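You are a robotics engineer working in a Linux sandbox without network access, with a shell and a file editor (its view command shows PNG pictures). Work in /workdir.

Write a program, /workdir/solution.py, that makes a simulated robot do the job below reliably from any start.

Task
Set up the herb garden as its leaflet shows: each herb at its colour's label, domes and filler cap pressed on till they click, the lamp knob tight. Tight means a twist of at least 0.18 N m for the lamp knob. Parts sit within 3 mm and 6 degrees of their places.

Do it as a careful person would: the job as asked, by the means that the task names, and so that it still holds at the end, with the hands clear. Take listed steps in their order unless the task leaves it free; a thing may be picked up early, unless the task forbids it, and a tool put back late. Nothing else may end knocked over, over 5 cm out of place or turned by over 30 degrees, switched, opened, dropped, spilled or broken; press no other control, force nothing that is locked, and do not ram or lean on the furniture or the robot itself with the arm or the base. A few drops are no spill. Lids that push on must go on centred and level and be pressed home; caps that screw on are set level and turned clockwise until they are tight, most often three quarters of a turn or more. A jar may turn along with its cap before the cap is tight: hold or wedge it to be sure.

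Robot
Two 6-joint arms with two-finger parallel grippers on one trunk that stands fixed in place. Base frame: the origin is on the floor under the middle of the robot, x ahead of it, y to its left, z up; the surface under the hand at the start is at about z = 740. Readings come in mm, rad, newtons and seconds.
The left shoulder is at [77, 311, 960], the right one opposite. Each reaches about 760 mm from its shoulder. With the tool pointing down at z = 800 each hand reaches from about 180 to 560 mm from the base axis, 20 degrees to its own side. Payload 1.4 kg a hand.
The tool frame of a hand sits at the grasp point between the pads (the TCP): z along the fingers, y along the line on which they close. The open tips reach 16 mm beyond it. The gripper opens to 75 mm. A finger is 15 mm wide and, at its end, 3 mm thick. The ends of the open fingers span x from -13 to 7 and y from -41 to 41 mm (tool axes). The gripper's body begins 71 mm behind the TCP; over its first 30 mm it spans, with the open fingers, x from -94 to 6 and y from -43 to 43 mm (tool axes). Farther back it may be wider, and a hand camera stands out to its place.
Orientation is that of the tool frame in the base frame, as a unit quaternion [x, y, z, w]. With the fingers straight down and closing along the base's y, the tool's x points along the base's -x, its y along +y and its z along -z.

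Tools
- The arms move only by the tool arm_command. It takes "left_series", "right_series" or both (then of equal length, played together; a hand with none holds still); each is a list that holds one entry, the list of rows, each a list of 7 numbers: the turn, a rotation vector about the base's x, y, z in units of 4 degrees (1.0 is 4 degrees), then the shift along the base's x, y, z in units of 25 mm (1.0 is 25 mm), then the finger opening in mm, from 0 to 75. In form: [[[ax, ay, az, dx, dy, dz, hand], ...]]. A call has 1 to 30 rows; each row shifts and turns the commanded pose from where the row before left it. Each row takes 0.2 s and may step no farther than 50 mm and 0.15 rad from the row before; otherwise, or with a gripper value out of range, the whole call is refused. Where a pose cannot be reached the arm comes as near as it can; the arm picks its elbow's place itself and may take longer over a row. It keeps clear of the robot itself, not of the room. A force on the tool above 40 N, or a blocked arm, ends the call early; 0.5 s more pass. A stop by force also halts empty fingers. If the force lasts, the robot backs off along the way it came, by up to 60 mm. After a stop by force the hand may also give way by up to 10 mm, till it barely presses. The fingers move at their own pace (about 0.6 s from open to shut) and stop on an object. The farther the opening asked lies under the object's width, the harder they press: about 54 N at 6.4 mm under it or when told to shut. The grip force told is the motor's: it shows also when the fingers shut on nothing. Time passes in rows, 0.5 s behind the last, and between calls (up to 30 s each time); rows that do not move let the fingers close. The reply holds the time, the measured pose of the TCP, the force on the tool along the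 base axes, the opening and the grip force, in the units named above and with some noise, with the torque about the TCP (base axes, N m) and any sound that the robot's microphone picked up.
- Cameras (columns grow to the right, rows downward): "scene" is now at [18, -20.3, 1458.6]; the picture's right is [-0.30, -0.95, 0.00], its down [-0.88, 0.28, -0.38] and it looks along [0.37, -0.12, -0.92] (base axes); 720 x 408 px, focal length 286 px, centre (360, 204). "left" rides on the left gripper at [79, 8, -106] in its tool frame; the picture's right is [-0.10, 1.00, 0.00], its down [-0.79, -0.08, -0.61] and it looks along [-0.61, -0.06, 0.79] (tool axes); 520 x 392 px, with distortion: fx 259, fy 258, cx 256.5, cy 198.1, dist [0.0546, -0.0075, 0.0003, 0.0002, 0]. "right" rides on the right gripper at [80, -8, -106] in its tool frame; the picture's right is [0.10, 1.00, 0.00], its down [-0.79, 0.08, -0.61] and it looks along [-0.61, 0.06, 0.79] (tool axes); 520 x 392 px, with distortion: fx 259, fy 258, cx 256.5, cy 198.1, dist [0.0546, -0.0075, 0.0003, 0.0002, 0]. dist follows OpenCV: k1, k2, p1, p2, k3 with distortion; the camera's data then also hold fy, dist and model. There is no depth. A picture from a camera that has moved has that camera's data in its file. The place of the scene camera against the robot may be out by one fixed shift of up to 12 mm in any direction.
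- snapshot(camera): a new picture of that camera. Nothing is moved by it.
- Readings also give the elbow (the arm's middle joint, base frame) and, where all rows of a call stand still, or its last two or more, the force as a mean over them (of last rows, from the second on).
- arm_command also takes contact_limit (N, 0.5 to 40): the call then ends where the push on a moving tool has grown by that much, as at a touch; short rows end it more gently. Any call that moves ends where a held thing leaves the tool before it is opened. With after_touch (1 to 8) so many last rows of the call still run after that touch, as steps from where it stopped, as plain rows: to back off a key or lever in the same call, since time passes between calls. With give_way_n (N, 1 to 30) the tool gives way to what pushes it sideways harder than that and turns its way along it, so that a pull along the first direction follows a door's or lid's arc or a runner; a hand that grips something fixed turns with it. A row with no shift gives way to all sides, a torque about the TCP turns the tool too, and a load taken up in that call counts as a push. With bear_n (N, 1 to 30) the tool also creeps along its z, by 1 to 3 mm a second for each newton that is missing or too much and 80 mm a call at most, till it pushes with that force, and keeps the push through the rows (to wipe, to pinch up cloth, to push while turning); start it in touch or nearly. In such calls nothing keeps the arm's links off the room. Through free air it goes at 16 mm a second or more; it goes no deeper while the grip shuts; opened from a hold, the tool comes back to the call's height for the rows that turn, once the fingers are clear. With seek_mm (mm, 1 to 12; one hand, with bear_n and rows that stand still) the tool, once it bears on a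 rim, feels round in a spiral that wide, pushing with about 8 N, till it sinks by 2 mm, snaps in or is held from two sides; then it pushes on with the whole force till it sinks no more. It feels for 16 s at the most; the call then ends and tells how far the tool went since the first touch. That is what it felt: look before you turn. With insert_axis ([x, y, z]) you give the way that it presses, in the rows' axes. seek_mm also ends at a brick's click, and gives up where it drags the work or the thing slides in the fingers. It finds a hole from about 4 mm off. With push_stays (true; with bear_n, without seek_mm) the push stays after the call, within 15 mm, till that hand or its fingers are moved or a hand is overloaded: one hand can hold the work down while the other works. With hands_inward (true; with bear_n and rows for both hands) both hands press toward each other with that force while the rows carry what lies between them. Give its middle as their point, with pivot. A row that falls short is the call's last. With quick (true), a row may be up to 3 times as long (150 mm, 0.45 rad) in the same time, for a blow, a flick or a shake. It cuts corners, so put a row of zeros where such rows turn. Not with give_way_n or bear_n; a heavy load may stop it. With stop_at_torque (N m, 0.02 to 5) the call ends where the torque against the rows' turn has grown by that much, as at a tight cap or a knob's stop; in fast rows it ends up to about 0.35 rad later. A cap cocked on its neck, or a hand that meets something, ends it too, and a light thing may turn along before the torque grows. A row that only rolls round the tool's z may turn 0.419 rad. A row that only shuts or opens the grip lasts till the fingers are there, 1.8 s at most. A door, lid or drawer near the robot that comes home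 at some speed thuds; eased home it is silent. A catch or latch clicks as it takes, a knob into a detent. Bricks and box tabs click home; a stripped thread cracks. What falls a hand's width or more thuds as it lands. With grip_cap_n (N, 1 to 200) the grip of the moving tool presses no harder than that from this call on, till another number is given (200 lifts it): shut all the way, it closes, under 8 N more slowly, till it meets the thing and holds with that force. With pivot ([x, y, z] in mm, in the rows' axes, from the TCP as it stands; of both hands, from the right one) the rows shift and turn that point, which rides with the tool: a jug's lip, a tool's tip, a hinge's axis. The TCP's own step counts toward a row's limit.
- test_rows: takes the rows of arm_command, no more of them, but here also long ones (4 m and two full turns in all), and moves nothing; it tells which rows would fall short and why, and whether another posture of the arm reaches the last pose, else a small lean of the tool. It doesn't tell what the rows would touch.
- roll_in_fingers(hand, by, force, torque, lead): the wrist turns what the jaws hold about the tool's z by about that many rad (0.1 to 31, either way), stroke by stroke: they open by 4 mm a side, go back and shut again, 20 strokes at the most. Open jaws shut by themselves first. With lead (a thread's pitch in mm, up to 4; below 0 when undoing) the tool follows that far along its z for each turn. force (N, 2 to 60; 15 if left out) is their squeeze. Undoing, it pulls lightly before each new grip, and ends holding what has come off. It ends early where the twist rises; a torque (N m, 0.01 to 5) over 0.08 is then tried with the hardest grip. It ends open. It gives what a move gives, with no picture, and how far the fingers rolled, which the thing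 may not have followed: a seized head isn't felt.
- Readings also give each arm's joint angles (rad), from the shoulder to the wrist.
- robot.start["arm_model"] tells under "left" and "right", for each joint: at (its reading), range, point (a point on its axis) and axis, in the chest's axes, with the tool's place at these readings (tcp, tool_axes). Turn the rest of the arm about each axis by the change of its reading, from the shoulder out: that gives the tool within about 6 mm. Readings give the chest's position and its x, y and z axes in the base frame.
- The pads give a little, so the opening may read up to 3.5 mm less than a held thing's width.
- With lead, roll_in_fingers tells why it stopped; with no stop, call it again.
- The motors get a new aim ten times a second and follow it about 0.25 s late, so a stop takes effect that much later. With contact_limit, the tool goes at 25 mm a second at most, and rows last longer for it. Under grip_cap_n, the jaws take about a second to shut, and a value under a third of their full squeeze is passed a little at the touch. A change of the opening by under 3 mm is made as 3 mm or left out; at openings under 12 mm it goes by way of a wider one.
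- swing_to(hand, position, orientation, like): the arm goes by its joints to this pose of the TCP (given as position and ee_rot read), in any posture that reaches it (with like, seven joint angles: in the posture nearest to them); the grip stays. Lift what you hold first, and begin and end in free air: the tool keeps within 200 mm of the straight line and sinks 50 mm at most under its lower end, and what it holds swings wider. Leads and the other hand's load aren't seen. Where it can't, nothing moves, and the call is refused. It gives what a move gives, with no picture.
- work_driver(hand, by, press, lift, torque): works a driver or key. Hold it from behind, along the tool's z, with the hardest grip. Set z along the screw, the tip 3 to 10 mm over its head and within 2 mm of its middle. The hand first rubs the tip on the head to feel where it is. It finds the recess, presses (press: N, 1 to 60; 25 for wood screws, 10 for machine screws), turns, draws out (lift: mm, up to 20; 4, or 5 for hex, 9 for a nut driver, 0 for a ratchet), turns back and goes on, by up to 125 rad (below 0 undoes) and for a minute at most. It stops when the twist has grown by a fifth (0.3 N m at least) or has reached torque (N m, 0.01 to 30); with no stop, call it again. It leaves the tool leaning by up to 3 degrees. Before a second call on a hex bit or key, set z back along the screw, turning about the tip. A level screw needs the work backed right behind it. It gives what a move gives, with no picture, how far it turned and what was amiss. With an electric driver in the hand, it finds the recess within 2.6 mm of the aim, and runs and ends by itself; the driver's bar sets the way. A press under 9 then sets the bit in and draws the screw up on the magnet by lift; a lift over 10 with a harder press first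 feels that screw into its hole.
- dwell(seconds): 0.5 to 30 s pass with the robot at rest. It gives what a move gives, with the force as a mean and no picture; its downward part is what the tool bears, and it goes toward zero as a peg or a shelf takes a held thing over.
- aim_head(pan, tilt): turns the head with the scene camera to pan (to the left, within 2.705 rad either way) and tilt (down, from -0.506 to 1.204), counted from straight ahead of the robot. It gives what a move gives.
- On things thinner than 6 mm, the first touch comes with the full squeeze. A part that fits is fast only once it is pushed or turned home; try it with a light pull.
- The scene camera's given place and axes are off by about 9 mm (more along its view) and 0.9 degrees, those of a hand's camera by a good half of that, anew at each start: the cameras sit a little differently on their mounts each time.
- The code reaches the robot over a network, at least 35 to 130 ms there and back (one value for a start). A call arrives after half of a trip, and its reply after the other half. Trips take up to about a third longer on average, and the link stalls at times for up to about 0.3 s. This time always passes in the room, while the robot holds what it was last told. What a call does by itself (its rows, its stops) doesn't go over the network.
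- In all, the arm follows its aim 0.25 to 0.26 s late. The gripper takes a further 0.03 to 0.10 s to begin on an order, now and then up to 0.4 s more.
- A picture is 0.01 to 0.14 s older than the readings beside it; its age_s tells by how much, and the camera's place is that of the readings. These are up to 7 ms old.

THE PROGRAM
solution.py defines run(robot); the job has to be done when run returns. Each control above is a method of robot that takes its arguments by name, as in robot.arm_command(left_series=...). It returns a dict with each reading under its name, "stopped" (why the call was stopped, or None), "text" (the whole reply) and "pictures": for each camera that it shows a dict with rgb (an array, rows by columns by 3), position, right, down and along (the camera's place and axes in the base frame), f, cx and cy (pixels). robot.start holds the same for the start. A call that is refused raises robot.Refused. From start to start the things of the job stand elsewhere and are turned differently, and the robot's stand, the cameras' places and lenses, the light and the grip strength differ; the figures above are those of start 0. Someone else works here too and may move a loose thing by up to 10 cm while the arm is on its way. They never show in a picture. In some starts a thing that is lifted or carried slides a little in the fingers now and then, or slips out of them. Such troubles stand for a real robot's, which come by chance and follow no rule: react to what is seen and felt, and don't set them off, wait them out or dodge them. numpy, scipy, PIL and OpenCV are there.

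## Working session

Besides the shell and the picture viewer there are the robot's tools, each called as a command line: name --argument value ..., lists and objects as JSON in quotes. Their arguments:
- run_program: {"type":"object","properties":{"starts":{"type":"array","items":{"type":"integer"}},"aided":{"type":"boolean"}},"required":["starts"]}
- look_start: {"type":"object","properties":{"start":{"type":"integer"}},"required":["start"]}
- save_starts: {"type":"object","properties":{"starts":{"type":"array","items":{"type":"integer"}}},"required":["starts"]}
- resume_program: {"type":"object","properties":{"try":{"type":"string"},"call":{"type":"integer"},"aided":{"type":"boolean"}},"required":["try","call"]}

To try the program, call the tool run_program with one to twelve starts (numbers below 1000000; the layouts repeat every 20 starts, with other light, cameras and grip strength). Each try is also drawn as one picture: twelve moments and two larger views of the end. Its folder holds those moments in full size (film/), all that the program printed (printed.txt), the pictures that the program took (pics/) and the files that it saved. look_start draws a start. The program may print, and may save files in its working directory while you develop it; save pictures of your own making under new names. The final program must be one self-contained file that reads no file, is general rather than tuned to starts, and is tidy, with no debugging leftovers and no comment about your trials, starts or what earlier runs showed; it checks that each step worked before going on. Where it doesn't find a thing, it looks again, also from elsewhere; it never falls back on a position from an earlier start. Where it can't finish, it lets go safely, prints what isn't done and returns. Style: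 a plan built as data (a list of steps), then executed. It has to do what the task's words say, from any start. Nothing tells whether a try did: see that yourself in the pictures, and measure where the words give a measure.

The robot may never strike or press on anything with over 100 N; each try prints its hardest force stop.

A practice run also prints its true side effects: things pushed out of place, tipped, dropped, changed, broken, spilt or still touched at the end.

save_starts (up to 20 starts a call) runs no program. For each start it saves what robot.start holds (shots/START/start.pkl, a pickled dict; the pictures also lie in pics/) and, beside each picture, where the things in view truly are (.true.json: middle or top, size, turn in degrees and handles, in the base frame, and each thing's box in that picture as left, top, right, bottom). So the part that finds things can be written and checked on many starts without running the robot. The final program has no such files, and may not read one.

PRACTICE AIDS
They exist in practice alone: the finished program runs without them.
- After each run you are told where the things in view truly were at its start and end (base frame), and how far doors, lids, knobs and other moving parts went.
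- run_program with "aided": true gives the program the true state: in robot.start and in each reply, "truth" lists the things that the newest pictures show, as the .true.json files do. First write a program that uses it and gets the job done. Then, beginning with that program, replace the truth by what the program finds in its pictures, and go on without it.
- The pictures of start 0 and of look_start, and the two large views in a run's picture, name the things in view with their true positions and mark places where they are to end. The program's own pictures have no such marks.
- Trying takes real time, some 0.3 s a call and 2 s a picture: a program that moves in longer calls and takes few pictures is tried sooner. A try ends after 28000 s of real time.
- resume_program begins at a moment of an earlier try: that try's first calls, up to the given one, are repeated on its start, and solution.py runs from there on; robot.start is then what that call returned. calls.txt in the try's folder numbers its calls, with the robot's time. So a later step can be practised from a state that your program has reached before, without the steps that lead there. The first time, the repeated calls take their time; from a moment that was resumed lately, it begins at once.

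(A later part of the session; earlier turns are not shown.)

```bash
cd /workdir; cat src/c_chain.py src/d_sight.py
```

```text
from a_geom import *

# ---------------------------------------------------------------- kinematics

DOWN = np.diag([-1.0, 1.0, -1.0])


def pointing(yaw, tilt):
    """The tool turned by yaw about the vertical, its fingers leaning away from the camera by tilt."""
    return about("z", yaw) @ about("y", -tilt) @ DOWN


class Chain:
    """One arm's joints. Joint angles and poses may come in stacks."""

    def __init__(self, start, side):
        model = start["arm_model"][side]
        chest = pose(start["chest position"], Rotation.from_matrix(np.transpose(start["chest axes"])).as_matrix())
        self.real = real = np.linalg.norm(model["axis"], axis=1) > 0.5
        self.rest = np.array(model["at"])[real]
        self.low, self.high = np.array(model["range"])[real].T
        self.points = carry(chest, model["point"])[real]
        self.axes = unit(np.array(model["axis"])[real]) @ chest[:3, :3].T
        self.tool = chest @ pose(model["tcp"], Rotation.from_matrix(np.transpose(model["tool_axes"])).as_matrix())
        self.twists = np.zeros((6, 4, 4))
        self.twists[:, :3, :3] = np.cross(np.eye(3), self.axes[:, None])
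        self.twists[:, :3, 3] = np.cross(self.points, self.axes)

    def forward(self, q):
        """The tool's pose, and how it shifts and turns with each joint."""
        turn = (q - self.rest)[..., None, None]
        links = np.eye(4) + np.sin(turn) * self.twists + (1 - np.cos(turn)) * (self.twists @ self.twists)
        for k in range(1, 6):
            links[..., k, :, :] = links[..., k - 1, :, :] @ links[..., k, :, :]
        T = links[..., 5, :, :] @ self.tool
        axes = np.einsum("...kij,kj->...ki", links[..., :3, :3], self.axes)
        points = np.einsum("...kij,kj->...ki", links[..., :3, :3], self.points) + links[..., :3, 3]
        return T, np.concatenate([np.cross(axes, T[..., None, :3, 3] - points), axes], -1).swapaxes(-1, -2)

    def solve(self, T, q, rounds=30):
        """Joint angles near q for the pose T, and by how many mm they miss it."""
        q = np.broadcast_to(q, T.shape[:-2] + (6,)).copy()
        scale = np.array([1, 1, 1, 200, 200, 200])
        for _ in range(rounds):
            now, J = self.forward(q)
            turn = Rotation.from_matrix(T[..., :3, :3] @ now[..., :3, :3].swapaxes(-1, -2)).as_rotvec()
            miss = np.concatenate([T[..., :3, 3] - now[..., :3, 3], turn], -1) * scale
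            if np.abs(miss).max() < 0.003:
                break
            J = J * scale[:, None]
            step = np.linalg.solve(J.swapaxes(-1, -2) @ J + 60 * np.eye(6), J.swapaxes(-1, -2) @ miss[..., None])[..., 0]
            q = np.clip(q + step / np.maximum(1, np.abs(step).max(-1, keepdims=True) / 0.4), self.low, self.high)
        return q, np.linalg.norm(miss, axis=-1)
from b_kit import *

# ---------------------------------------------------------------- fitting outlines to a picture


def loose(shift, rise, lean, yaw):
    """How far a pose may be out: mm along the table and upright, degrees about a level and the upright axis."""
    return np.diag(np.r_[shift, shift, rise, np.radians([lean, lean, yaw])])


class Outline:
    """The edges of some things that a picture should show; screens only hide them. Once the things are nearly
    placed, the colour behind them is taken from the picture."""

    def __init__(self, picture, things, screens=(), placed=False):
        self.picture, self.things = picture, things
        eye, parts = picture.pose[:3, 3], []
        for k, thing in enumerate(things):
            edge, along = thing.shape.outline(carry(inverse(thing.pose), eye), picture.focal[0], 2.5)
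            a, b = thing.shape.points[thing.shape.ends[edge]].transpose(1, 0, 2)
            parts.append(np.c_[np.full(len(edge), k), a + (b - a) * along[:, None], unit(b - a), np.zeros((len(edge), 4))])
        self.rows = np.vstack(parts)
        local = carry(inverse(picture.pose), self.lines()[0])
        self.rows = self.rows[picture.inside(picture.pixels(local)) & (np.abs(local[:, :2]).max(1) < 1.5 * local[:, 2] - 20)]
        if not len(self.rows):
            return
        points, pixels, normals = self.lines()
        rays = picture.rays(np.r_[pixels + 0.5 * normals, pixels - 0.5 * normals])
        solid = [(thing.shape, thing.pose) for thing in [*things, *screens]]
        depth, colour, owner = (a.reshape((2, -1) + a.shape[1:]) for a in cast(solid, eye, rays))
        if placed:
            beyond = picture.sample(np.stack([pixels + 3.5 * normals, pixels - 3.5 * normals]))
            colour = np.where(owner[..., None] < 0, beyond[..., :3], colour)
        glass = np.array([shape.clear for shape, _ in solid] + [False])[owner]
        self.rows[:, 7:10] = (colour[0] - colour[1]) * ~glass.any(0)[:, None]
        self.rows[:, 10] = 60.0 * (1 * glass[0] - glass[1]) * (owner.min(0) < 0)
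        clear = depth.min(0) > np.linalg.norm(points - eye, axis=1) - 3
        screened = np.any((owner >= len(things)) & (depth < np.linalg.norm(points - eye, axis=1) + 3), 0)
        self.rows = self.rows[clear & ~screened & (np.linalg.norm(self.rows[:, 7:], axis=1) > 12)]

    @property
    def owner(self):
        return self.rows[:, 0].astype(int)

    def lines(self):
        """Where the samples are now: in space, in the picture, and the normals of their edges there."""
        T = np.array([thing.pose for thing in self.things])[self.owner]
        points = np.einsum("nij,nj->ni", T[:, :3, :3], self.rows[:, 1:4]) + T[:, :3, 3]
        pixels = self.picture.project(points)
        ahead = self.picture.project(points + 0.1 * np.einsum("nij,nj->ni", T[:, :3, :3], self.rows[:, 4:7]))
        return points, pixels, unit(ahead - pixels)[:, ::-1] * [1, -1]

    def measure(self, reach):
        """Per sample: its place, how it moves across its edge with a shift in space, the edge's offset and weight."""
        points, pixels, normals = self.lines()
        slope = np.stack([np.sum((self.picture.project(points + 0.01 * e) - pixels) * normals, 1) for e in np.eye(3)], 1) / 0.01
        return (points, slope, *self.picture.edges(pixels, normals, self.rows[:, 7:], reach))

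    def agreement(self):
        """Per thing: the share of its samples that lie on an edge, and their number."""
        if not len(self.rows):
            return {thing: (0.0, 0) for thing in self.things}
        offset, weight = self.measure(2)[2:]
        strength = np.minimum(np.linalg.norm(self.rows[:, 7:], axis=1), 80)
        hit = (np.abs(offset) < 1.1) * np.minimum(weight / np.minimum(strength / 130, 0.5), 1)
        good, total, count = (np.bincount(self.owner, w, len(self.things)) for w in (hit * strength, strength, None))
        return {thing: (good[k] / max(total[k], 1), count[k]) for k, thing in enumerate(self.things)}

    def shift(self, reach, rolls=(0,), among=None):
        """The shift (pixels) and the roll of the picture (degrees) that lay the samples best on edges."""
        pixels, normals = self.lines()[1:] if len(self.rows) else (np.zeros((0, 2)),) * 2
        use = np.flatnonzero([among is None or self.things[k] in among for k in self.owner])
        use = use[::len(use) // 300 + 1]
        if len(use) < 12:
            return np.zeros(2), 0
        steps = np.arange(-reach, reach + 0.1, 2.0)
        grid = np.stack(np.meshgrid(steps, steps), -1).reshape(-1, 2)
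        soft, across, centre, merits = self.picture.blurred(1.2), 2 * normals[use, None], self.picture.centre, []
        for roll in rolls:
            at = ((pixels[use] - centre) @ about("z", roll)[:2, :2] + centre)[:, None] + grid
            change = self.picture.sample(at + across, soft) - self.picture.sample(at - across, soft)
            merit = np.tanh(np.einsum("nkc,nc->nk", change, unit(self.rows[use, 7:])) / 25).mean(0)
            merits.append(merit - 0.06 * np.sum(grid ** 2, 1) / reach ** 2)
        roll, place = np.unravel_index(np.argmax(merits), np.shape(merits))
        return grid[place], rolls[roll]


def move(group, change):
    for member in group:
        member.pose = change @ member.pose


def fit(outlines, freedoms, reaches):
    """Lays the outlines on their pictures' edges. A freedom is (things and pictures that move as one, how far they may)."""
    outlines = [outline for outline in outlines if len(outline.rows)]
    moved = np.zeros(6 * len(freedoms))
    for reach in reaches if outlines else ():
        centres = [getattr(group[0], "middle", group[0].pose[:3, 3]) for group, _ in freedoms]
        blocks = []
        for outline in outlines:
            points, slope, offset, weight = outline.measure(reach)
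            columns = [offset[:, None], weight[:, None]]
            for (group, spread), centre in zip(freedoms, centres):
                sign = np.array([thing in group for thing in outline.things], float)[outline.owner] - (outline.picture in group)
                columns.append(sign[:, None] * np.c_[slope, np.cross(points - centre, slope)] @ spread)
            blocks.append(np.hstack(columns))
        table = np.vstack(blocks)
        offset, weight, J, step = table[:, 0], table[:, 1], table[:, 2:], np.zeros(len(moved))
        for _ in range(5):
            trust = weight / (1 + ((offset - J @ step) / (0.3 * reach)) ** 2)
            step = np.linalg.solve(J.T @ (J * trust[:, None]) + 1.5 * np.eye(len(moved)), J.T @ (trust * offset) - 1.5 * moved)
        moved += step
        for (group, spread), centre, own in zip(freedoms, centres, step.reshape(-1, 6)):
            move(group, nudged(pose(centre), spread @ own) @ pose(-centre))


# ---------------------------------------------------------------- searching a picture

@functools.lru_cache(maxsize=None)
def template(shape, azimuth, elevation):
    """Points on a shape and just outside its outline as seen from that side (degrees), the shape's hues there,
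    and what each point counts for when it shows that hue."""
    right, up, back = (about("z", azimuth + 90) @ about("x", 90 - elevation)).T
    flat = (shape.points - shape.middle) @ np.c_[right, up]
    low, high = flat.min(0), flat.max(0)
    margin = 3 + 0.1 * (high - low).min()
    counts = np.round(np.sqrt(260 * (high - low + 2 * margin) / (high - low + 2 * margin)[::-1])).astype(int)
    u, v = np.meshgrid(*map(np.linspace, low - margin, high + margin, counts))
    board = shape.middle + u.reshape(-1, 1) * right + v.reshape(-1, 1) * up
    eye = shape.middle + 600 * back
    rays = unit(board - eye)
    depth, colour, owner = cast([(shape, np.eye(4))], eye, rays)
    on = owner == 0
    distance = np.linalg.norm(board[~on, None] - board[on], axis=2)
    rim = np.abs(distance.min(1) - margin) < 0.6 * margin
    shades = hues(np.r_[colour[on], colour[on][distance[rim].argmin(1)]])
    worth = 1.05 - kinship(hues(MAT), shades)
    worth[:on.sum()] /= worth[:on.sum()].sum()
    worth[on.sum():] /= -worth[on.sum():].sum() / 0.8
    return np.r_[(eye + rays * depth[:, None])[on], board[~on][rim]], shades, worth


def likeness(picture, shape, poses, blur):
    """How well the picture's colours show the shape at each of these poses (1 at best)."""
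    view = unit(np.einsum("nji,nj->ni", poses[:, :3, :3], picture.pose[:3, 3] - poses[:, :3, 3]) - shape.middle)
    sides = np.round(np.degrees(np.c_[np.arctan2(view[:, 1], view[:, 0]) / 20, np.arcsin(view[:, 2]) / 12])).astype(int)
    local, soft, score = inverse(picture.pose) @ poses, hues(picture.blurred(blur)), np.zeros(len(poses))
    for side in np.unique(sides, axis=0):
        use = np.flatnonzero(np.all(sides == side, 1))
        points, shades, worth = template(shape, 20 * side[0], 12 * side[1])
        pixels = picture.pixels((points @ local[use, :3, :3].swapaxes(1, 2) + local[use, None, :3, 3]).astype(np.float32))
        score[use] = np.where(picture.inside(pixels, 0), kinship(picture.sample(pixels, soft), shades), 0.3) @ worth
    return score


def search(picture, shape, folds, stance, low, high, wanted):
    """The likeliest poses of a shape that rests in `stance` somewhere between the corners low and high."""
    girth = np.ptp(carry(stance, shape.points)[:, :2], axis=0).min()
    step, turn = 2 + min(girth / 5, 12), np.radians(min(30, 1500 / shape.radius))
    eye = picture.pose[:3, 3]
    yaws = np.arange(0, 2 * np.pi / folds, turn) if folds else [0]
    grid = np.stack(np.meshgrid(np.arange(low[0], high[0], step), np.arange(low[1], high[1], step), yaws), -1).reshape(-1, 3)

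    def poses(places):
        T = np.tile(np.eye(4), (len(places), 1, 1))
        yaw = places[:, 2] if folds else np.arctan2(eye[1] - places[:, 1], eye[0] - places[:, 0])
        T[:, :2, 3], T[:, :3, :3] = places[:, :2], Rotation.from_rotvec(yaw[:, None] * UP).as_matrix()
        return T @ stance

    middles = carry(inverse(picture.pose), (poses(grid) @ np.r_[shape.middle, 1])[:, :3])
    seen = picture.inside(picture.pixels(middles)) & (np.abs(middles[:, :2]).max(1) < 1.5 * middles[:, 2] - 30)
    if not seen.any():
        return []
    grid, scale = grid[seen], picture.focal[0] / np.median(middles[seen, 2])
    best = []
    for place in grid[np.argsort(-likeness(picture, shape, poses(grid), 0.15 * step * scale))[:2000]]:
        if len(best) < 2 * wanted + 6 and all(np.hypot(*(place - other)[:2]) > 1.5 * step or abs(place[2] - other[2]) > 1.5 * turn for other in best):
            best.append(place)
    best = np.array(best)
    pattern = np.stack(np.meshgrid([0, -step, step], [0, -step, step], [0, -turn, turn] if folds else [0]), -1).reshape(-1, 3)
    for size in (0.6, 0.4, 0.25, 0.12):
        near = best[:, None] + size * pattern
        score = likeness(picture, shape, poses(near.reshape(-1, 3)), 0).reshape(len(best), -1)
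        best = near[np.arange(len(best)), score.argmax(1)]
    return sorted(zip(score.max(1), poses(best)), key=lambda found: -found[0])
```

```bash
cd /workdir; cat src/e_arm.py src/f_bench.py
```

```text
from c_chain import *

# ---------------------------------------------------------------- moving a soft arm

STIFFNESS = np.array([80.0, 80, 80, 10, 10, 10])          # N m per rad
SLACK = np.array([3.5, 10, 6, 5, 4.5, 4.5]) / 1000        # rad by which friction makes a joint trail its aim


class Trouble(Exception):
    """A step did not go as it should."""


class Arm:
    """Poses are true ones: what the joints read, plus the error that the hand's camera last showed."""

    def __init__(self, robot, side):
        self.robot, self.side, self.sign = robot, side, 1 if side == "left" else -1
        self.chain = Chain(robot.start, side)
        self.error, self.way, self.lead = np.zeros(6), np.zeros(6, int), np.outer([0, 1, -1], SLACK)
        self.read(robot.start)
        self.aim, self.looked, self.opening = self.pose, self.pose, 75
        self.mount = inverse(self.pose) @ Picture(robot.start["pictures"][side]).told
        self.held = self.grasp = None
        self.heard = ""

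    def read(self, reply):
        self.q = np.array(reply[self.side + "_joint angles"])[self.chain.real]
        self.width, self.force = reply[self.side + "_grip_width"], np.array(reply[self.side + "_contact_force"])
        self.torque = np.array(reply[self.side + "_ft_torque"])

    @property
    def pose(self):
        return nudged(self.chain.forward(self.q)[0], self.error)

    def correct(self, true_pose):
        self.error = between(self.chain.forward(self.q)[0], true_pose)
        self.looked = true_pose

    def as_read(self, poses):
        poses = np.array(poses)
        poses[..., :3, 3] -= self.error[:3]
        poses[..., :3, :3] = spin(-self.error[3:]) @ poses[..., :3, :3]
        return poses

    def reaches(self, poses, spare=0):
        """Which of these poses are in reach, with so many mm to spare."""
        poses = self.as_read(poses)
        poses[..., :2, 3] += spare * unit(poses[..., :2, 3] - self.chain.points[0, :2])
        q, miss = self.chain.solve(poses, self.chain.rest)
        return (miss < 0.5) & np.all((q > self.chain.low + 0.005 * spare) & (q < self.chain.high - 0.005 * spare), -1)

    def leaning(self, poses):
        """The poses, leant back toward the shoulder as far as it takes to reach them."""
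        leans = np.radians(np.arange(0, 36, 3))
        axes = [np.cross(np.r_[unit(T[:2, 3] - self.chain.points[0, :2]), 0], UP) for T in poses]
        tries = np.array([[nudged(T, np.r_[0, 0, 0, lean * axis]) for lean in leans] for T, axis in zip(poses, axes)])
        least = self.reaches(tries.reshape(-1, 4, 4), 4).reshape(len(poses), -1).argmax(1)
        eased = np.max(least - np.abs(np.subtract.outer(range(len(poses)), range(len(poses)))), 1)
        return list(tries[np.arange(len(poses)), eased])

    def play(self, aims, rest=1, **options):
        """Commands these poses one after the other."""
        rows = []
        for aim in aims:
            step = between(self.aim, aim)
            n = int(max(np.linalg.norm(step[:3]) / 48, np.linalg.norm(step[3:]) / 0.145)) + 1
            rows += [[*(np.degrees(step[3:]) / 4 / n).tolist(), *(step[:3] / 25 / n).tolist(), float(self.opening)]] * n
            self.aim = aim
        rows += [[0.0] * 6 + [float(self.opening)]] * rest
        for first in range(0, len(rows), 30):
            reply = self.robot.arm_command(**{self.side + "_series": [rows[first:first + 30]]}, **options)
            self.read(reply)
            self.heard += reply["text"]
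            if self.held:
                self.held.pose = self.pose @ self.grasp
            if reply["stopped"]:
                self.aim = self.chain.forward(self.q + self.lead[self.way, range(6)])[0]
                raise Trouble(f"the {self.side} arm stopped: {reply['stopped']}")

    def follow(self, poses, loads=None, rest=1):
        """One pose a row, each joint led by its friction; loads are what the tool is to exert (N, N m)."""
        path, miss = self.chain.solve(self.as_read(poses), self.q)
        if miss.max() > 3:
            raise Trouble(f"the {self.side} arm does not reach")
        aims, turning = [], self.q.copy()
        for k, q in enumerate(path):
            ahead = path[min(k + 1, len(path) - 1)] - turning
            moves = np.abs(ahead) > 0.0008
            self.way, turning = np.where(moves, np.sign(ahead), self.way).astype(int), np.where(moves, q, turning)
            aims.append(q + self.lead[self.way, range(6)])
            if loads is not None:
                aims[-1] += (loads[k] * np.repeat([0.001, 1], 3)) @ self.chain.forward(path[k])[1] / STIFFNESS
        self.play(self.chain.forward(np.array(aims))[0], rest)
        return path[-1] - self.q

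    def line(self, goal, pace):
        """Poses on the straight way to the goal, at most `pace` mm apart, easing in at the end."""
        start = self.pose
        step = between(start, goal)
        n = int(max(np.linalg.norm(step[:3]), 250 * np.linalg.norm(step[3:])) / pace * 1.4) + 1
        return [nudged(start, step * (1 - (1 - k / n) ** 1.4)) for k in range(1, n + 1)]

    def glide(self, poses):
        """Follows poses through free air, and learns from where the joints come to rest."""
        short = np.clip(self.follow(poses), -0.012, 0.012)
        self.lead[1:] += np.where(self.way == [[1], [-1]], 0.6, 0.3) * short
        middle, half = self.lead[1:].mean(0), np.clip((self.lead[1] - self.lead[-1]) / 2, 0.5 * SLACK, 2.2 * SLACK)
        self.lead = middle + np.outer([0, 1, -1], half)

    def settle(self, goal, within, pace=12, point=(0, 0, 0), tries=3):
        """Goes to the goal, till the given point of the tool is within so many mm of its place."""
        for _ in range(tries):
            miss = carry(self.pose, point) - carry(goal, point)
            if np.hypot(*miss[:2]) < within and abs(miss[2]) < 0.6 + within and np.linalg.norm(between(self.pose, goal)[3:]) < 0.01 + 0.01 * within:
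                break
            self.glide(self.line(goal, pace))

    def fingers(self, opening, squeeze=None):
        self.opening = opening
        self.play([], 2, **({"grip_cap_n": squeeze} if squeeze else {}))
from d_sight import *
from e_arm import *

# ---------------------------------------------------------------- what stands where

REGION = np.array([(300.0, -420), (690, 420)])
HEAD_VIEWS = [(0, 0.95), (0.35, 1.15), (-0.35, 1.15)]
HAND_VIEWS = [((350, 200, 245), 12, 0), ((380, 230, 175), 8, 75), ((470, 220, 200), 15, 30)]
PARKED = (300, 370, 275)
SLIDE = np.diag([2, 0.5, 2, *np.radians([1.0, 6.0, 1.0])])     # how a part may shift in the fingers (tool axes)


def share_of(shares, things):
    """How well some things show together, and at how many points."""
    share, count = np.transpose([shares[thing] for thing in things])
    return share @ count / max(count.sum(), 1), count.sum()


class Bench:
    """The things on the table, kept up from pictures."""

    def __init__(self, robot):
        self.robot, self.things, self.level = robot, [], TABLE
        self.arms = [Arm(robot, side) for side in ("left", "right")]
        self.herbs = self.scene = self.extent = None

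    def named(self, name):
        return [thing for thing in self.things if thing.name == name]

    def group(self, thing):
        """The thing and all that is built onto it."""
        return [thing] + [other for other in self.things if other.host is thing]

    def standing(self):
        return [thing for thing in self.things if all(thing is not arm.held for arm in self.arms)]

    def snap(self, camera):
        return Picture(self.robot.snapshot(camera=camera)["pictures"][camera])

    def spot(self, arm, place, tilt=0):
        """The tool's pose at a place given for the left hand, as a height over the table."""
        return pose(np.multiply(place, (1, arm.sign, 1)) + self.level * UP, pointing(0, tilt))

    def find(self, picture, name, region, known, screens=(), wanted=1):
        """Things of this name in the picture that aren't among the known ones, the clearest first."""
        kind, rated = KIT[name], []
        looks = [kind.shape] + [MAST_IN_STAND] * (name == "mast")
        for shape in looks:
            for score, T in search(picture, shape, kind.folds, pose(self.level * UP), *region, wanted + 1):
                thing = Thing(name, T, shape)
                if score < 0.2 or any(other.covers(thing) for other in known if other.kind.count):
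                    continue
                for reaches in ((5, 3), (2, 2)):
                    outline = Outline(picture, [thing], screens)
                    fit([outline], [([thing], loose(4, 0, 0, 8 * bool(kind.folds)))], reaches)
                share, count = outline.agreement()[thing]
                rated.append((score + share * count / (count + 4), Thing(name, thing.pose)))
        found = []
        for merit, thing in sorted(rated, key=lambda pair: -pair[0]):
            if merit > 0.9 and len(found) < wanted and not any(other.covers(thing) for other in found):
                found.append(thing)
        return found

    def lacking(self):
        return [name for name, kind in KIT.items() if len(self.named(name)) < kind.count]

    def gather(self, picture, screens=()):
        """Adds the parts that are still lacking."""
        for name in self.lacking():
            found = self.find(picture, name, REGION, self.things, screens, KIT[name].count - len(self.named(name)))
            self.things += found + [Thing(STANDS_IN[name], thing.pose) for thing in found if name in STANDS_IN]

    def register(self, picture, riders, things, reach):
        """Sets a camera, and what rides with it, right by the things that it shows."""
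        shift, roll = Outline(picture, things, riders).shift(reach, np.arange(-(reach // 8), reach // 8 + 1) * 2.5)
        turn = about("z", roll) @ spin([shift[1] / 290, -shift[0] / 290, 0])
        move([picture, *riders], picture.pose @ pose(turn=turn) @ inverse(picture.pose))
        fit([Outline(picture, things, riders)], [([picture, *riders], loose(0.3, 0.3, 0.1, 0.1) * reach)], (8, 6, 4, 3)[reach < 12:])

    def calibrate(self, arm, views):
        """Finds how the camera sits on the hand, from the fingers in these (picture, opening)."""
        pictures = [picture for picture, _ in views]

        def outlines():
            return [Outline(picture, [Thing("finger", pose((0, side * width / 2, 0)), FINGERS[side]) for side in (1, -1)],
                            [Thing("hand", np.eye(4), BODY)]) for picture, width in views]

        for picture in pictures:
            picture.pose = arm.mount
        shift = outlines()[0].shift(24)[0]
        move(pictures, pose(arm.mount[:3, :2] @ shift * -120 / pictures[0].focal[0]))
        for reaches in ((8, 6, 5, 4), (3, 2, 2)):
            fit(outlines(), [(pictures, loose(4, 4, 0.4, 0.4))], reaches)
        arm.mount = pictures[0].pose

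    def survey(self):
        """Finds all the parts, and how the hands' cameras sit."""
        for arm in self.arms:
            arm.glide(arm.line(self.spot(arm, PARKED), 35))
        for pan, tilt in HEAD_VIEWS:
            self.robot.aim_head(pan=pan, tilt=tilt)
            self.scene = self.snap("scene")
            if self.things:
                self.register(self.scene, [], self.things, 8)
            self.gather(self.scene)
            if not self.lacking():
                break
        if len(self.things) < 3:
            raise Trouble("the kit is not to be seen")
        views = [(None, self.scene, [], None)]
        for arm in self.arms:
            taken = []
            for place, tilt, opening in HAND_VIEWS:
                arm.opening = opening
                arm.glide(arm.line(self.spot(arm, place, tilt), 35))
                arm.fingers(opening)
                taken.append((self.snap(arm.side), arm.width, arm.pose))
            arm.glide(arm.line(self.spot(arm, PARKED), 35))
            self.calibrate(arm, [view[:2] for view in taken])
            for picture, width, read in taken:
                picture.pose, hand = read @ arm.mount, hand_parts(read, width)
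                self.register(picture, hand, self.things, 32)
                self.gather(picture, hand)
                views.append((arm, picture, hand, read))
        for reaches in ((5, 4, 3), (3, 2, 2)):
            outlines = [Outline(picture, self.things, hand, True) for _, picture, hand, _ in views]
            fit(outlines, [([picture, *hand], loose(5, 5, 2, 2)) for _, picture, hand, _ in views]
                + [([thing], loose(3, 0, 0, 3 * bool(thing.kind.folds))) for thing in self.things], reaches)
        shift = np.mean([between(picture.pose @ inverse(arm.mount), read)[:3] for arm, picture, _, read in views[1:]], 0)
        move(self.things + [picture for _, picture, _, _ in views], pose(shift))
        self.level += shift[2]
        points = np.vstack([carry(thing.pose, thing.shape.points) for thing in self.things])
        self.extent = np.array([points.min(0), points.max(0)])[:, :2]
        if self.lacking():
            raise Trouble("not found: " + ", ".join(self.lacking()))
        self.read_labels(self.scene)

    def read_labels(self, picture):
        """Which herb belongs in which hole."""
        deck, = self.named("deck")
        spots = np.array([(x + dx, y + dy, DECK_TOP) for x, y in LABELS for dx in (-2, 0, 2) for dy in range(-15, 16, 3)])
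        seen = hues(picture.sample(picture.project(carry(deck.pose, spots)))).reshape(len(LABELS), -1, 3)[..., 1:].mean(1)
        seen = unit(seen - hues(GREY)[1:])
        self.herbs = max(itertools.permutations(HERBS),
                         key=lambda order: np.sum(seen * unit(hues([HERBS[herb] for herb in order])[:, 1:] - hues(GREY)[1:])))
        deck.shape = Shape(deck_solids(self.herbs))

    def nudge(self, picture, thing, screens):
        """Tries whether a thing has only been shifted a little."""
        group, was = self.group(thing), thing.pose
        others = [other for other in self.standing() if other not in group] + screens
        middle = picture.project(thing.middle)
        shift = Outline(picture, group, others).shift(16)[0]
        move(group, pose(picture.on_level(middle + shift, thing.middle[2])[0] - thing.middle))
        for reaches in ((6, 4), (3, 2)):
            outline = Outline(picture, group, others, True)
            fit([outline], [(group, loose(3, 0, 0, 4 * bool(thing.kind.folds)))], reaches)
        if share_of(outline.agreement(), group)[0] > 0.6:
            return True
        move(group, was @ inverse(thing.pose))
        return False

    def find_again(self, picture, thing, screens, span=130):
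        """Looks for a thing that isn't where it was."""
        group = self.group(thing)
        others = [other for other in self.standing() if other not in group]
        region = np.clip(thing.pose[:2, 3] + [[-span], [span]], *REGION)
        for found in self.find(picture, thing.name, region, others, screens):
            half_turns = round((yaw_of(found.pose) - yaw_of(thing.pose)) / 180) * (thing.kind.folds == 2)
            move(group, found.pose @ pose(turn=about("z", 180 * half_turns)) @ inverse(thing.pose))
            return True
        return False

    def regrip(self, picture, part, tool, screens):
        """Tries whether the held part has slid in the fingers."""
        was, before = part.pose, Outline(picture, [part], screens, True).agreement()[part][0]
        best = (before + 0.15, was)
        for start in (0, 4, 9) if before < 0.6 and not part.shape.clear else ():
            part.pose = raised(was, -start)
            for reaches in ((7, 5, 4), (3, 2, 2)):
                outline = Outline(picture, [part], screens, True)
                fit([outline], [([part], np.kron(np.eye(2), tool[:3, :3]) @ SLIDE)], reaches)
            best = max(best, (outline.agreement()[part][0], part.pose), key=lambda pair: pair[0])
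        part.pose = best[1]

    def look(self, arm, focus=None, placed=None):
        """Sets the arm, what it holds and the thing in focus right by a picture from the hand; a part just placed
        may lie any way. Tells how well each thing shows, and at how many points."""
        picture, held, things = self.snap(arm.side), [arm.held] if arm.held else [], self.standing()
        were = [thing.pose for thing in self.things]
        far = np.linalg.norm(between(arm.looked, arm.pose) * np.repeat([1, 300], 3)) > 50
        for reach in (16 if far else 6, 32):
            picture.pose, hand = arm.pose @ arm.mount, hand_parts(arm.pose, arm.width)
            self.register(picture, hand + held, things, reach)
            shares = Outline(picture, things, hand + held, True).agreement()
            for thing in things:
                share, count = share_of(shares, self.group(thing))
                suspect = share < 0.5 and count > 8 if thing is focus else share < 0.2 and count > 30
                if suspect and thing.kind.count and not thing.host and thing is not placed:
                    if not self.nudge(picture, thing, hand + held):
                        self.find_again(picture, thing, hand + held)
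            freedoms = [([picture, *hand, *held], loose(1.5, 1.5, 0.5, 0.5))]
            if focus:
                freedoms.append((self.group(focus), loose(1.5, 0, 0, 1.5 * bool(focus.kind.folds))))
            if placed:
                freedoms.append(([placed], loose(1.5, 2, 2, 2 * bool(placed.kind.folds))))
            for reaches in ((5, 4, 3), (3, 2, 2))[not placed:]:
                outline = Outline(picture, things + held, hand, True)
                fit([outline], freedoms, reaches)
            shares = outline.agreement()
            self.outline = outline
            if share_of(shares, things)[0] > 0.45:
                arm.correct(picture.pose @ inverse(arm.mount))
                if held:
                    self.regrip(picture, arm.held, arm.pose, things + hand)
                    arm.grasp = inverse(arm.pose) @ arm.held.pose
                return shares
            for thing, was in zip(self.things, were):
                thing.pose = was
        return dict.fromkeys(self.things, (0.0, 0))
```

```bash
cd /workdir; cat src/g_way.py src/h_skills.py src/i_job.py
```

```text
from f_bench import *

# ---------------------------------------------------------------- keeping clear

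class Relief:
    """How high things stand over the bench, each widened by some margins. Round the kit other things may stand."""
    CELL, CORNER, CELLS, MARGINS = 2.0, np.array([120.0, -560]), (360, 560), np.array([0, 2, 4, 6, 10, 16])

    def __init__(self, bench, without=()):
        x, y = np.indices(self.CELLS) * self.CELL + self.CORNER[:, None, None]
        low, high = bench.extent
        aside = np.clip(2 * (np.maximum(y - high[1], low[1] - y) - 25), 0, 110)
        height = (bench.level + np.where(x > high[0] + 50, 290, aside)).astype(np.float32)
        tops = []
        for thing in bench.things:
            if thing not in without:
                upward = thing.shape.normals @ thing.pose[2, :3] > 0.2
                tops += list(carry(thing.pose, thing.shape.points)[thing.shape.faces[upward]])
        built = np.zeros_like(height)
        for face in sorted(tops, key=lambda face: face[:, 2].max()):
            cells = np.round((face[:, :2] - self.CORNER) / self.CELL).astype(np.int32)
            cv2.fillConvexPoly(built, cells[:, ::-1].copy(), float(face[:, 2].max()))
        discs = [cv2.getStructuringElement(cv2.MORPH_ELLIPSE, (margin + 1, margin + 1)) for margin in self.MARGINS]
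        self.heights = np.dstack([cv2.dilate(np.maximum(height, built), disc) for disc in discs])

    def under(self, poses, points):
        """The height of each point at each pose, and the widened heights under it."""
        poses = np.asarray(poses, np.float32)
        at = points.astype(np.float32) @ poses[:, :3, :3].swapaxes(1, 2) + poses[:, None, :3, 3]
        cells = np.clip(np.round((at[..., :2] - self.CORNER) / self.CELL).astype(int), 0, np.subtract(self.CELLS, 1))
        return at[..., 2], self.heights[cells[..., 0], cells[..., 1]]

    def room(self, poses, points):
        """How many mm the points keep clear at each pose. What lies just under the lowest of them is harmless."""
        z, heights = self.under(poses, points)
        heights -= 8 * (heights < z.min(1)[:, None, None])
        return np.minimum(z[..., None] - heights, self.MARGINS).max(2).min(1)

    def lift(self, poses, points):
        """How much higher each pose has to be to keep well clear."""
        z, heights = self.under(poses, points)
        return np.maximum((heights[..., -1] - z).max(1) + self.MARGINS[-1], 0)


def travel(bench, arm, goal):
    """Up, over all that is in the way, and to the goal or as low over it as keeps well clear."""
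    points = hand_points(max(arm.width, arm.opening))
    if arm.held:
        points = np.r_[points, carry(arm.grasp, arm.held.shape.skin(8))]
    start, relief = arm.pose, Relief(bench, [arm.held])
    step = between(start, goal)
    shares = np.linspace(0, 1, int(max(np.linalg.norm(step[:2]), 200 * np.linalg.norm(step[3:])) / 10) + 2)
    way = [nudged(start, step * share) for share in shares]
    z = np.array([T[2, 3] for T in way])
    safe = maximum_filter1d(z + relief.lift(way, points) - step[2] * shares, 5) + step[2] * shares
    safe = np.minimum(np.maximum.accumulate(safe), np.maximum.accumulate(safe[::-1])[::-1])
    corners = [start] + [raised(T, height) for T, height in zip(way, safe - z)]
    steps = np.array([between(a, b) for a, b in zip(corners, corners[1:])])
    length = np.r_[0, np.cumsum(np.linalg.norm(steps * [1, 1, 1.5, 250, 250, 250], axis=1) + 1e-6)]
    n = int(length[-1] / (20 if arm.held else 28) * 1.25) + 2
    time = np.arange(1, n + 1) / n
    marks = np.interp(length[-1] * (time - 0.1 * np.sin(2 * np.pi * time)), length, np.arange(len(length)) - 1e-9)
    arm.glide(arm.leaning([nudged(corners[int(mark)], steps[int(mark)] * (mark - int(mark))) for mark in marks]))


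def park(bench, arm):
    if np.linalg.norm(between(arm.pose, bench.spot(arm, PARKED))[:3]) > 60:
        travel(bench, arm, bench.spot(arm, PARKED))


# ---------------------------------------------------------------- choosing a grasp

TILTS, YAWS = np.arange(0, 46, 3), np.arange(-90, 91, 15)
PAD = np.array([-2.0, 0, 10])


def gripping(tips, yaw, tilt):
    """The tool in a part's frame: the pads on its upright axis, the fingertips down to that height."""
    turn = pointing(yaw, tilt)
    lowest = min((turn @ (x, 0, TIP[2]))[2] for x in FINGER[-1, 1:3])
    return pose([*-(turn @ PAD)[:2], tips - lowest], turn)


def strain(arm, relief, tools, width, lift):
    """What speaks against each of these poses: being out of reach, or close to things."""
    tools = np.array(tools)
    cost, good = np.full(len(tools), np.inf), arm.reaches(tools, 12) & arm.reaches(raised(tools, lift), 6)
    if good.any():
        room = relief.room(tools[good], hand_points(width))
        facing = np.degrees(np.arctan2(*(tools[good, :2, 3] - arm.chain.points[0, :2]).T[::-1]))
        twist = np.abs((np.array([yaw_of(T) for T in tools[good]]) - facing / 2 + 180) % 360 - 180)
        cost[good] = np.where(room > 1, 60 / np.maximum(room, 1) + 0.04 * twist, np.inf)
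    return cost


def choose_grasp(bench, thing, goal, rise):
    """The arm, the tool's pose on the thing, the thing's width there, and the goal turned as suits a round thing."""
    kind, relief, best = thing.kind, Relief(bench, [thing]), (np.inf,)
    turns = (0, 180) if kind.folds else YAWS - yaw_of(thing.pose)
    holds = [(yaw + turn, width) for yaw, width in kind.widths.items() for turn in turns]
    turned = goal if kind.folds else pose(goal[:3, 3], thing.pose[:3, :3])
    for arm in (arm for arm in bench.arms if not arm.held):
        taking, leaving = np.zeros((2, len(holds), len(TILTS)))
        tools = np.array([[pose((kind.hold, 0, 0)) @ gripping(kind.tips, yaw, tilt) for tilt in TILTS] for yaw, _ in holds])
        for k, (_, width) in enumerate(holds):
            taking[k] = strain(arm, relief, thing.pose @ tools[k], width + 16, 40)
            leaving[k] = strain(arm, relief, turned @ tools[k], width + 8, rise)
        cost = taking[:, None] + leaving + 0.25 * np.abs(TILTS - 8)
        if kind.folds:
            cost[~np.eye(len(holds), dtype=bool)] = np.inf
        i, j, k = np.unravel_index(cost.argmin(), cost.shape)
        if cost[i, j, k] < best[0]:
            best = (cost[i, j, k], arm, tools[i, k], holds[i][1], turned @ pose(turn=about("z", holds[j][0] - holds[i][0])))
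    if best[0] == np.inf:
        raise Trouble(f"no hand can bring the {thing.name} to its place")
    return best[1:]
from g_way import *

# ---------------------------------------------------------------- handling parts

DRAG = 3.0                                                # N that it takes to slide the empty tank


def lying(T, level):
    """The pose, flat on the table."""
    return pose((*T[:2, 3], level), about("z", yaw_of(T)))


def downward(forces):
    return np.outer(forces, [0, 0, -1, 0, 0, 0])


def only(bench, arm):
    """Gets the other hand out of the way."""
    for other in bench.arms:
        if other is not arm and not other.held:
            park(bench, other)


def servo(bench, arm, goal, focus, within, point=TIP, looks=3):
    """Moves and looks by turns till that point of the tool is at its place; goal() follows what is seen."""
    for _ in range(looks):
        arm.settle(goal(), within, point=point)
        bench.look(arm, focus)
        miss = carry(arm.pose, point) - carry(goal(), point)
        if np.hypot(*miss[:2]) < within + 0.3 and abs(miss[2]) < 1 + within:
            return True
    return False


def take(bench, thing, goal, rise, lift=24):
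    """Picks a thing up in a way that suits its goal. Gives the arm, and the goal turned as suits the arm."""
    kind = thing.kind
    for _ in range(4):
        arm, tool, width, turned = choose_grasp(bench, thing, goal, rise)
        only(bench, arm)
        arm.opening, planned = width + 16, thing.pose
        over = kind.height - kind.tips + 10
        back = over * UP if over < 45 else about("z", yaw_of(tool)) @ (-45, 0, 10)
        travel(bench, arm, thing.pose @ pose(back) @ tool)
        if bench.look(arm, thing)[thing][0] < 0.35:
            raise Trouble(f"the {thing.name} is gone")
        if np.linalg.norm(between(planned, thing.pose) * np.repeat([1, 100], 3)) > 15:
            continue
        arm.settle(thing.pose @ pose(back) @ tool, 2.5)
        servo(bench, arm, lambda: thing.pose @ tool, thing, 1.2)
        arm.fingers(0, kind.squeeze)
        if abs(arm.width - width) > 4.5:
            raise Trouble(f"the fingers missed the {thing.name}")
        closing = unit(arm.pose[:3, 1] * (1, 1, 0))
        thing.pose = pose(closing * (closing @ (carry(arm.pose, PAD) - carry(thing.pose, (kind.hold, 0, 0))))) @ thing.pose
        bench.look(arm, thing)
        arm.held, arm.grasp = thing, inverse(arm.pose) @ thing.pose
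        arm.glide(arm.line(raised(arm.pose, lift), 6))
        return arm, turned
    raise Trouble(f"the {thing.name} keeps moving")


def let_go(arm, rise):
    """Opens the fingers a little and draws them up."""
    arm.held = None
    arm.fingers(min(arm.width + 11, 75))
    arm.glide(arm.leaning(arm.line(raised(arm.pose, rise), 8)))


def lower(bench, arm, host, seat, depth, within):
    """Brings the held part into its seat on the host, which it enters from so many mm above."""
    part = arm.held

    def goal(height, aside=(0, 0)):
        return pose((*aside, height)) @ (host.pose @ seat if host else seat) @ inverse(arm.grasp)

    def height():
        return part.pose[2, 3] - (host.pose @ seat if host else seat)[2, 3]

    travel(bench, arm, goal(depth + 12))
    bench.look(arm, host)
    for aside in within * np.array([(0, 0), (0, 0), (1.5, 0), (-1.5, 0), (0, 1.5), (0, -1.5), (1.5, 1.5), (-1.5, 1.5), (1.5, -1.5), (-1.5, -1.5)]):
        servo(bench, arm, lambda: goal(depth + 3, aside), host, within, arm.grasp[:3, 3])
        arm.follow(arm.line(goal(max(depth - 6, -1), aside), 3))
        bench.look(arm, host)
        if height() < max(depth - 3, 1):
            break
        arm.glide(arm.line(goal(depth + 3, aside), 4))
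    else:
        raise Trouble(f"the {part.name} does not go in")
    for push in (0, 3, 6, 9):
        if height() < 1.2:
            return
        way = arm.line(goal(-1.5), 5)
        arm.follow(way + way[-1:], downward([0] * len(way) + [push]))
        bench.look(arm, host)
    arm.follow([goal(height())])


def draw_tank(bench, goal):
    """Draws the empty tank over the mat by its front wall."""
    tank, = bench.named("tank")
    arm, _ = take(bench, tank, goal, 30, lift=2)
    tool = inverse(arm.grasp)
    for _ in range(8):
        step = between(tank.pose, goal)
        if np.hypot(*step[:2]) < 4:
            break
        way = arm.line(raised(nudged(goal, -step * [1, 1, 0, 0, 0, 1] * max(0, 1 - 70 / np.hypot(*step[:2]))), 2) @ tool, 10)
        arm.follow(way, [np.r_[DRAG * unit(step[:2]), 0, 0, 0, 0]] * len(way))
        bench.look(arm)
    arm.follow(arm.line(lying(tank.pose, bench.level) @ inverse(arm.grasp), 4))
    tank.pose = lying(tank.pose, bench.level)
    let_go(arm, 30)
    bench.look(arm, tank)
    return arm


def press(bench, arm, part, force):
    """Presses a part home with the shut fingertips; tells whether it clicked."""
    turn = arm.pose[:3, :3]
    tip = min((np.array([x, 0, TIP[2]]) for x in FINGER[-1, 1:3]), key=lambda corner: (turn @ corner)[2])
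    arm.fingers(0, 10)

    def goal(height):
        return pose(carry(part.pose, (part.kind.height + height) * UP) - turn @ tip, turn)

    servo(bench, arm, lambda: goal(4), part.host, 1.0)
    arm.heard = ""
    arm.follow(arm.line(goal(-1), 3), rest=0)
    for load in np.arange(8, force + 1, 4):
        arm.follow([goal(-2)] * 2, downward([load - 2, load]))
        print("   pressed", load, arm.force, between(goal(0), arm.pose)[:3], "snap" in arm.heard)
        if "snap" in arm.heard:
            break
    arm.follow([goal(-2)] * 3 + arm.leaning([goal(5), goal(15), goal(25)]), downward(load * np.array([0.6, 0.3, 0, 0, 0, 0])))
    return "snap" in arm.heard
from h_skills import *

# ---------------------------------------------------------------- the job


def make_room(bench):
    """Changes the tank's and the deck's places, so that both hands reach all of the tank."""
    (tank,), (deck,) = bench.named("tank"), bench.named("deck")
    bench.home, front = tank.pose, pose(deck.pose[:3, 3] + (4, 0, 0), tank.pose[:3, :3])
    behind = front @ pose((178, 0, 0))
    holder, _ = take(bench, deck, raised(behind, tank.kind.height), 0)
    travel(bench, holder, pose((0, holder.sign * 215, 0)) @ holder.pose)
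    park(bench, draw_tank(bench, front))
    lower(bench, holder, None, tank.pose @ pose((178, 0, 0)), 0, 2.5)
    let_go(holder, 25)
    bench.look(holder, deck)


def build(bench, name, place, depth, within, force=0):
    tank, = bench.named("tank")
    if name == "plug":
        name = bench.herbs[HOLES.index(place[:2])]
    part = min((thing for thing in bench.named(name) if not thing.host), key=lambda thing: thing.pose[0, 3] + 0.1 * abs(thing.pose[1, 3]))
    goal = tank.pose @ pose(place)
    if part.kind.folds == 2 and abs(yaw_of(inverse(goal) @ part.pose)) > 90:
        goal = goal @ pose(turn=about("z", 180))
    arm, goal = take(bench, part, goal, depth + 15)
    seat = pose(place, about("z", yaw_of(inverse(tank.pose) @ goal)))
    if name == "deck":
        tank.shape = TANK_IN_SHADE
    lower(bench, arm, tank, seat, depth, within)
    if name == "knob":
        return
    let_go(arm, min(part.kind.height - part.kind.tips + 8, 30))
    bench.look(arm, tank, part)
    print(" placed", name, between(tank.pose @ seat, part.pose) * np.repeat([1, 57.3], 3))
    if name == "deck":
        move(bench.group(tank), lying(part.pose, bench.level) @ inverse(tank.pose))
    part.host, part.pose = tank, tank.pose @ seat
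    if force:
        print(" click", press(bench, arm, part, force))


PLAN = [
    (make_room,),
    (build, "filter", (*FILTER_POCKET, FLOOR), 11.7, 0.6),
    (build, "pump", (*PUMP_POCKET, FLOOR), 10, 0.6),
    (build, "deck", (0, 0, 51), 7, 0.6),
    (build, "cap", (*FILLER, 55), 8, 0.5, 32),
    *[(build, "basket", (*hole, 25), 38, 1.5) for hole in HOLES],
    *[(build, "plug", (*hole, 28.7), 44, 1.2) for hole in HOLES],
    *[(build, "dome", (*hole, 65.8), 7, 0.6, 32) for hole in HOLES],
    (build, "mast", (*SOCKET, 6), 50, 0.4),
    (build, "lamp", (0, 0, 160.4), 18, 0.4),
    (build, "knob", (*SOCKET, 178.6), 14, 0.4),
]
```

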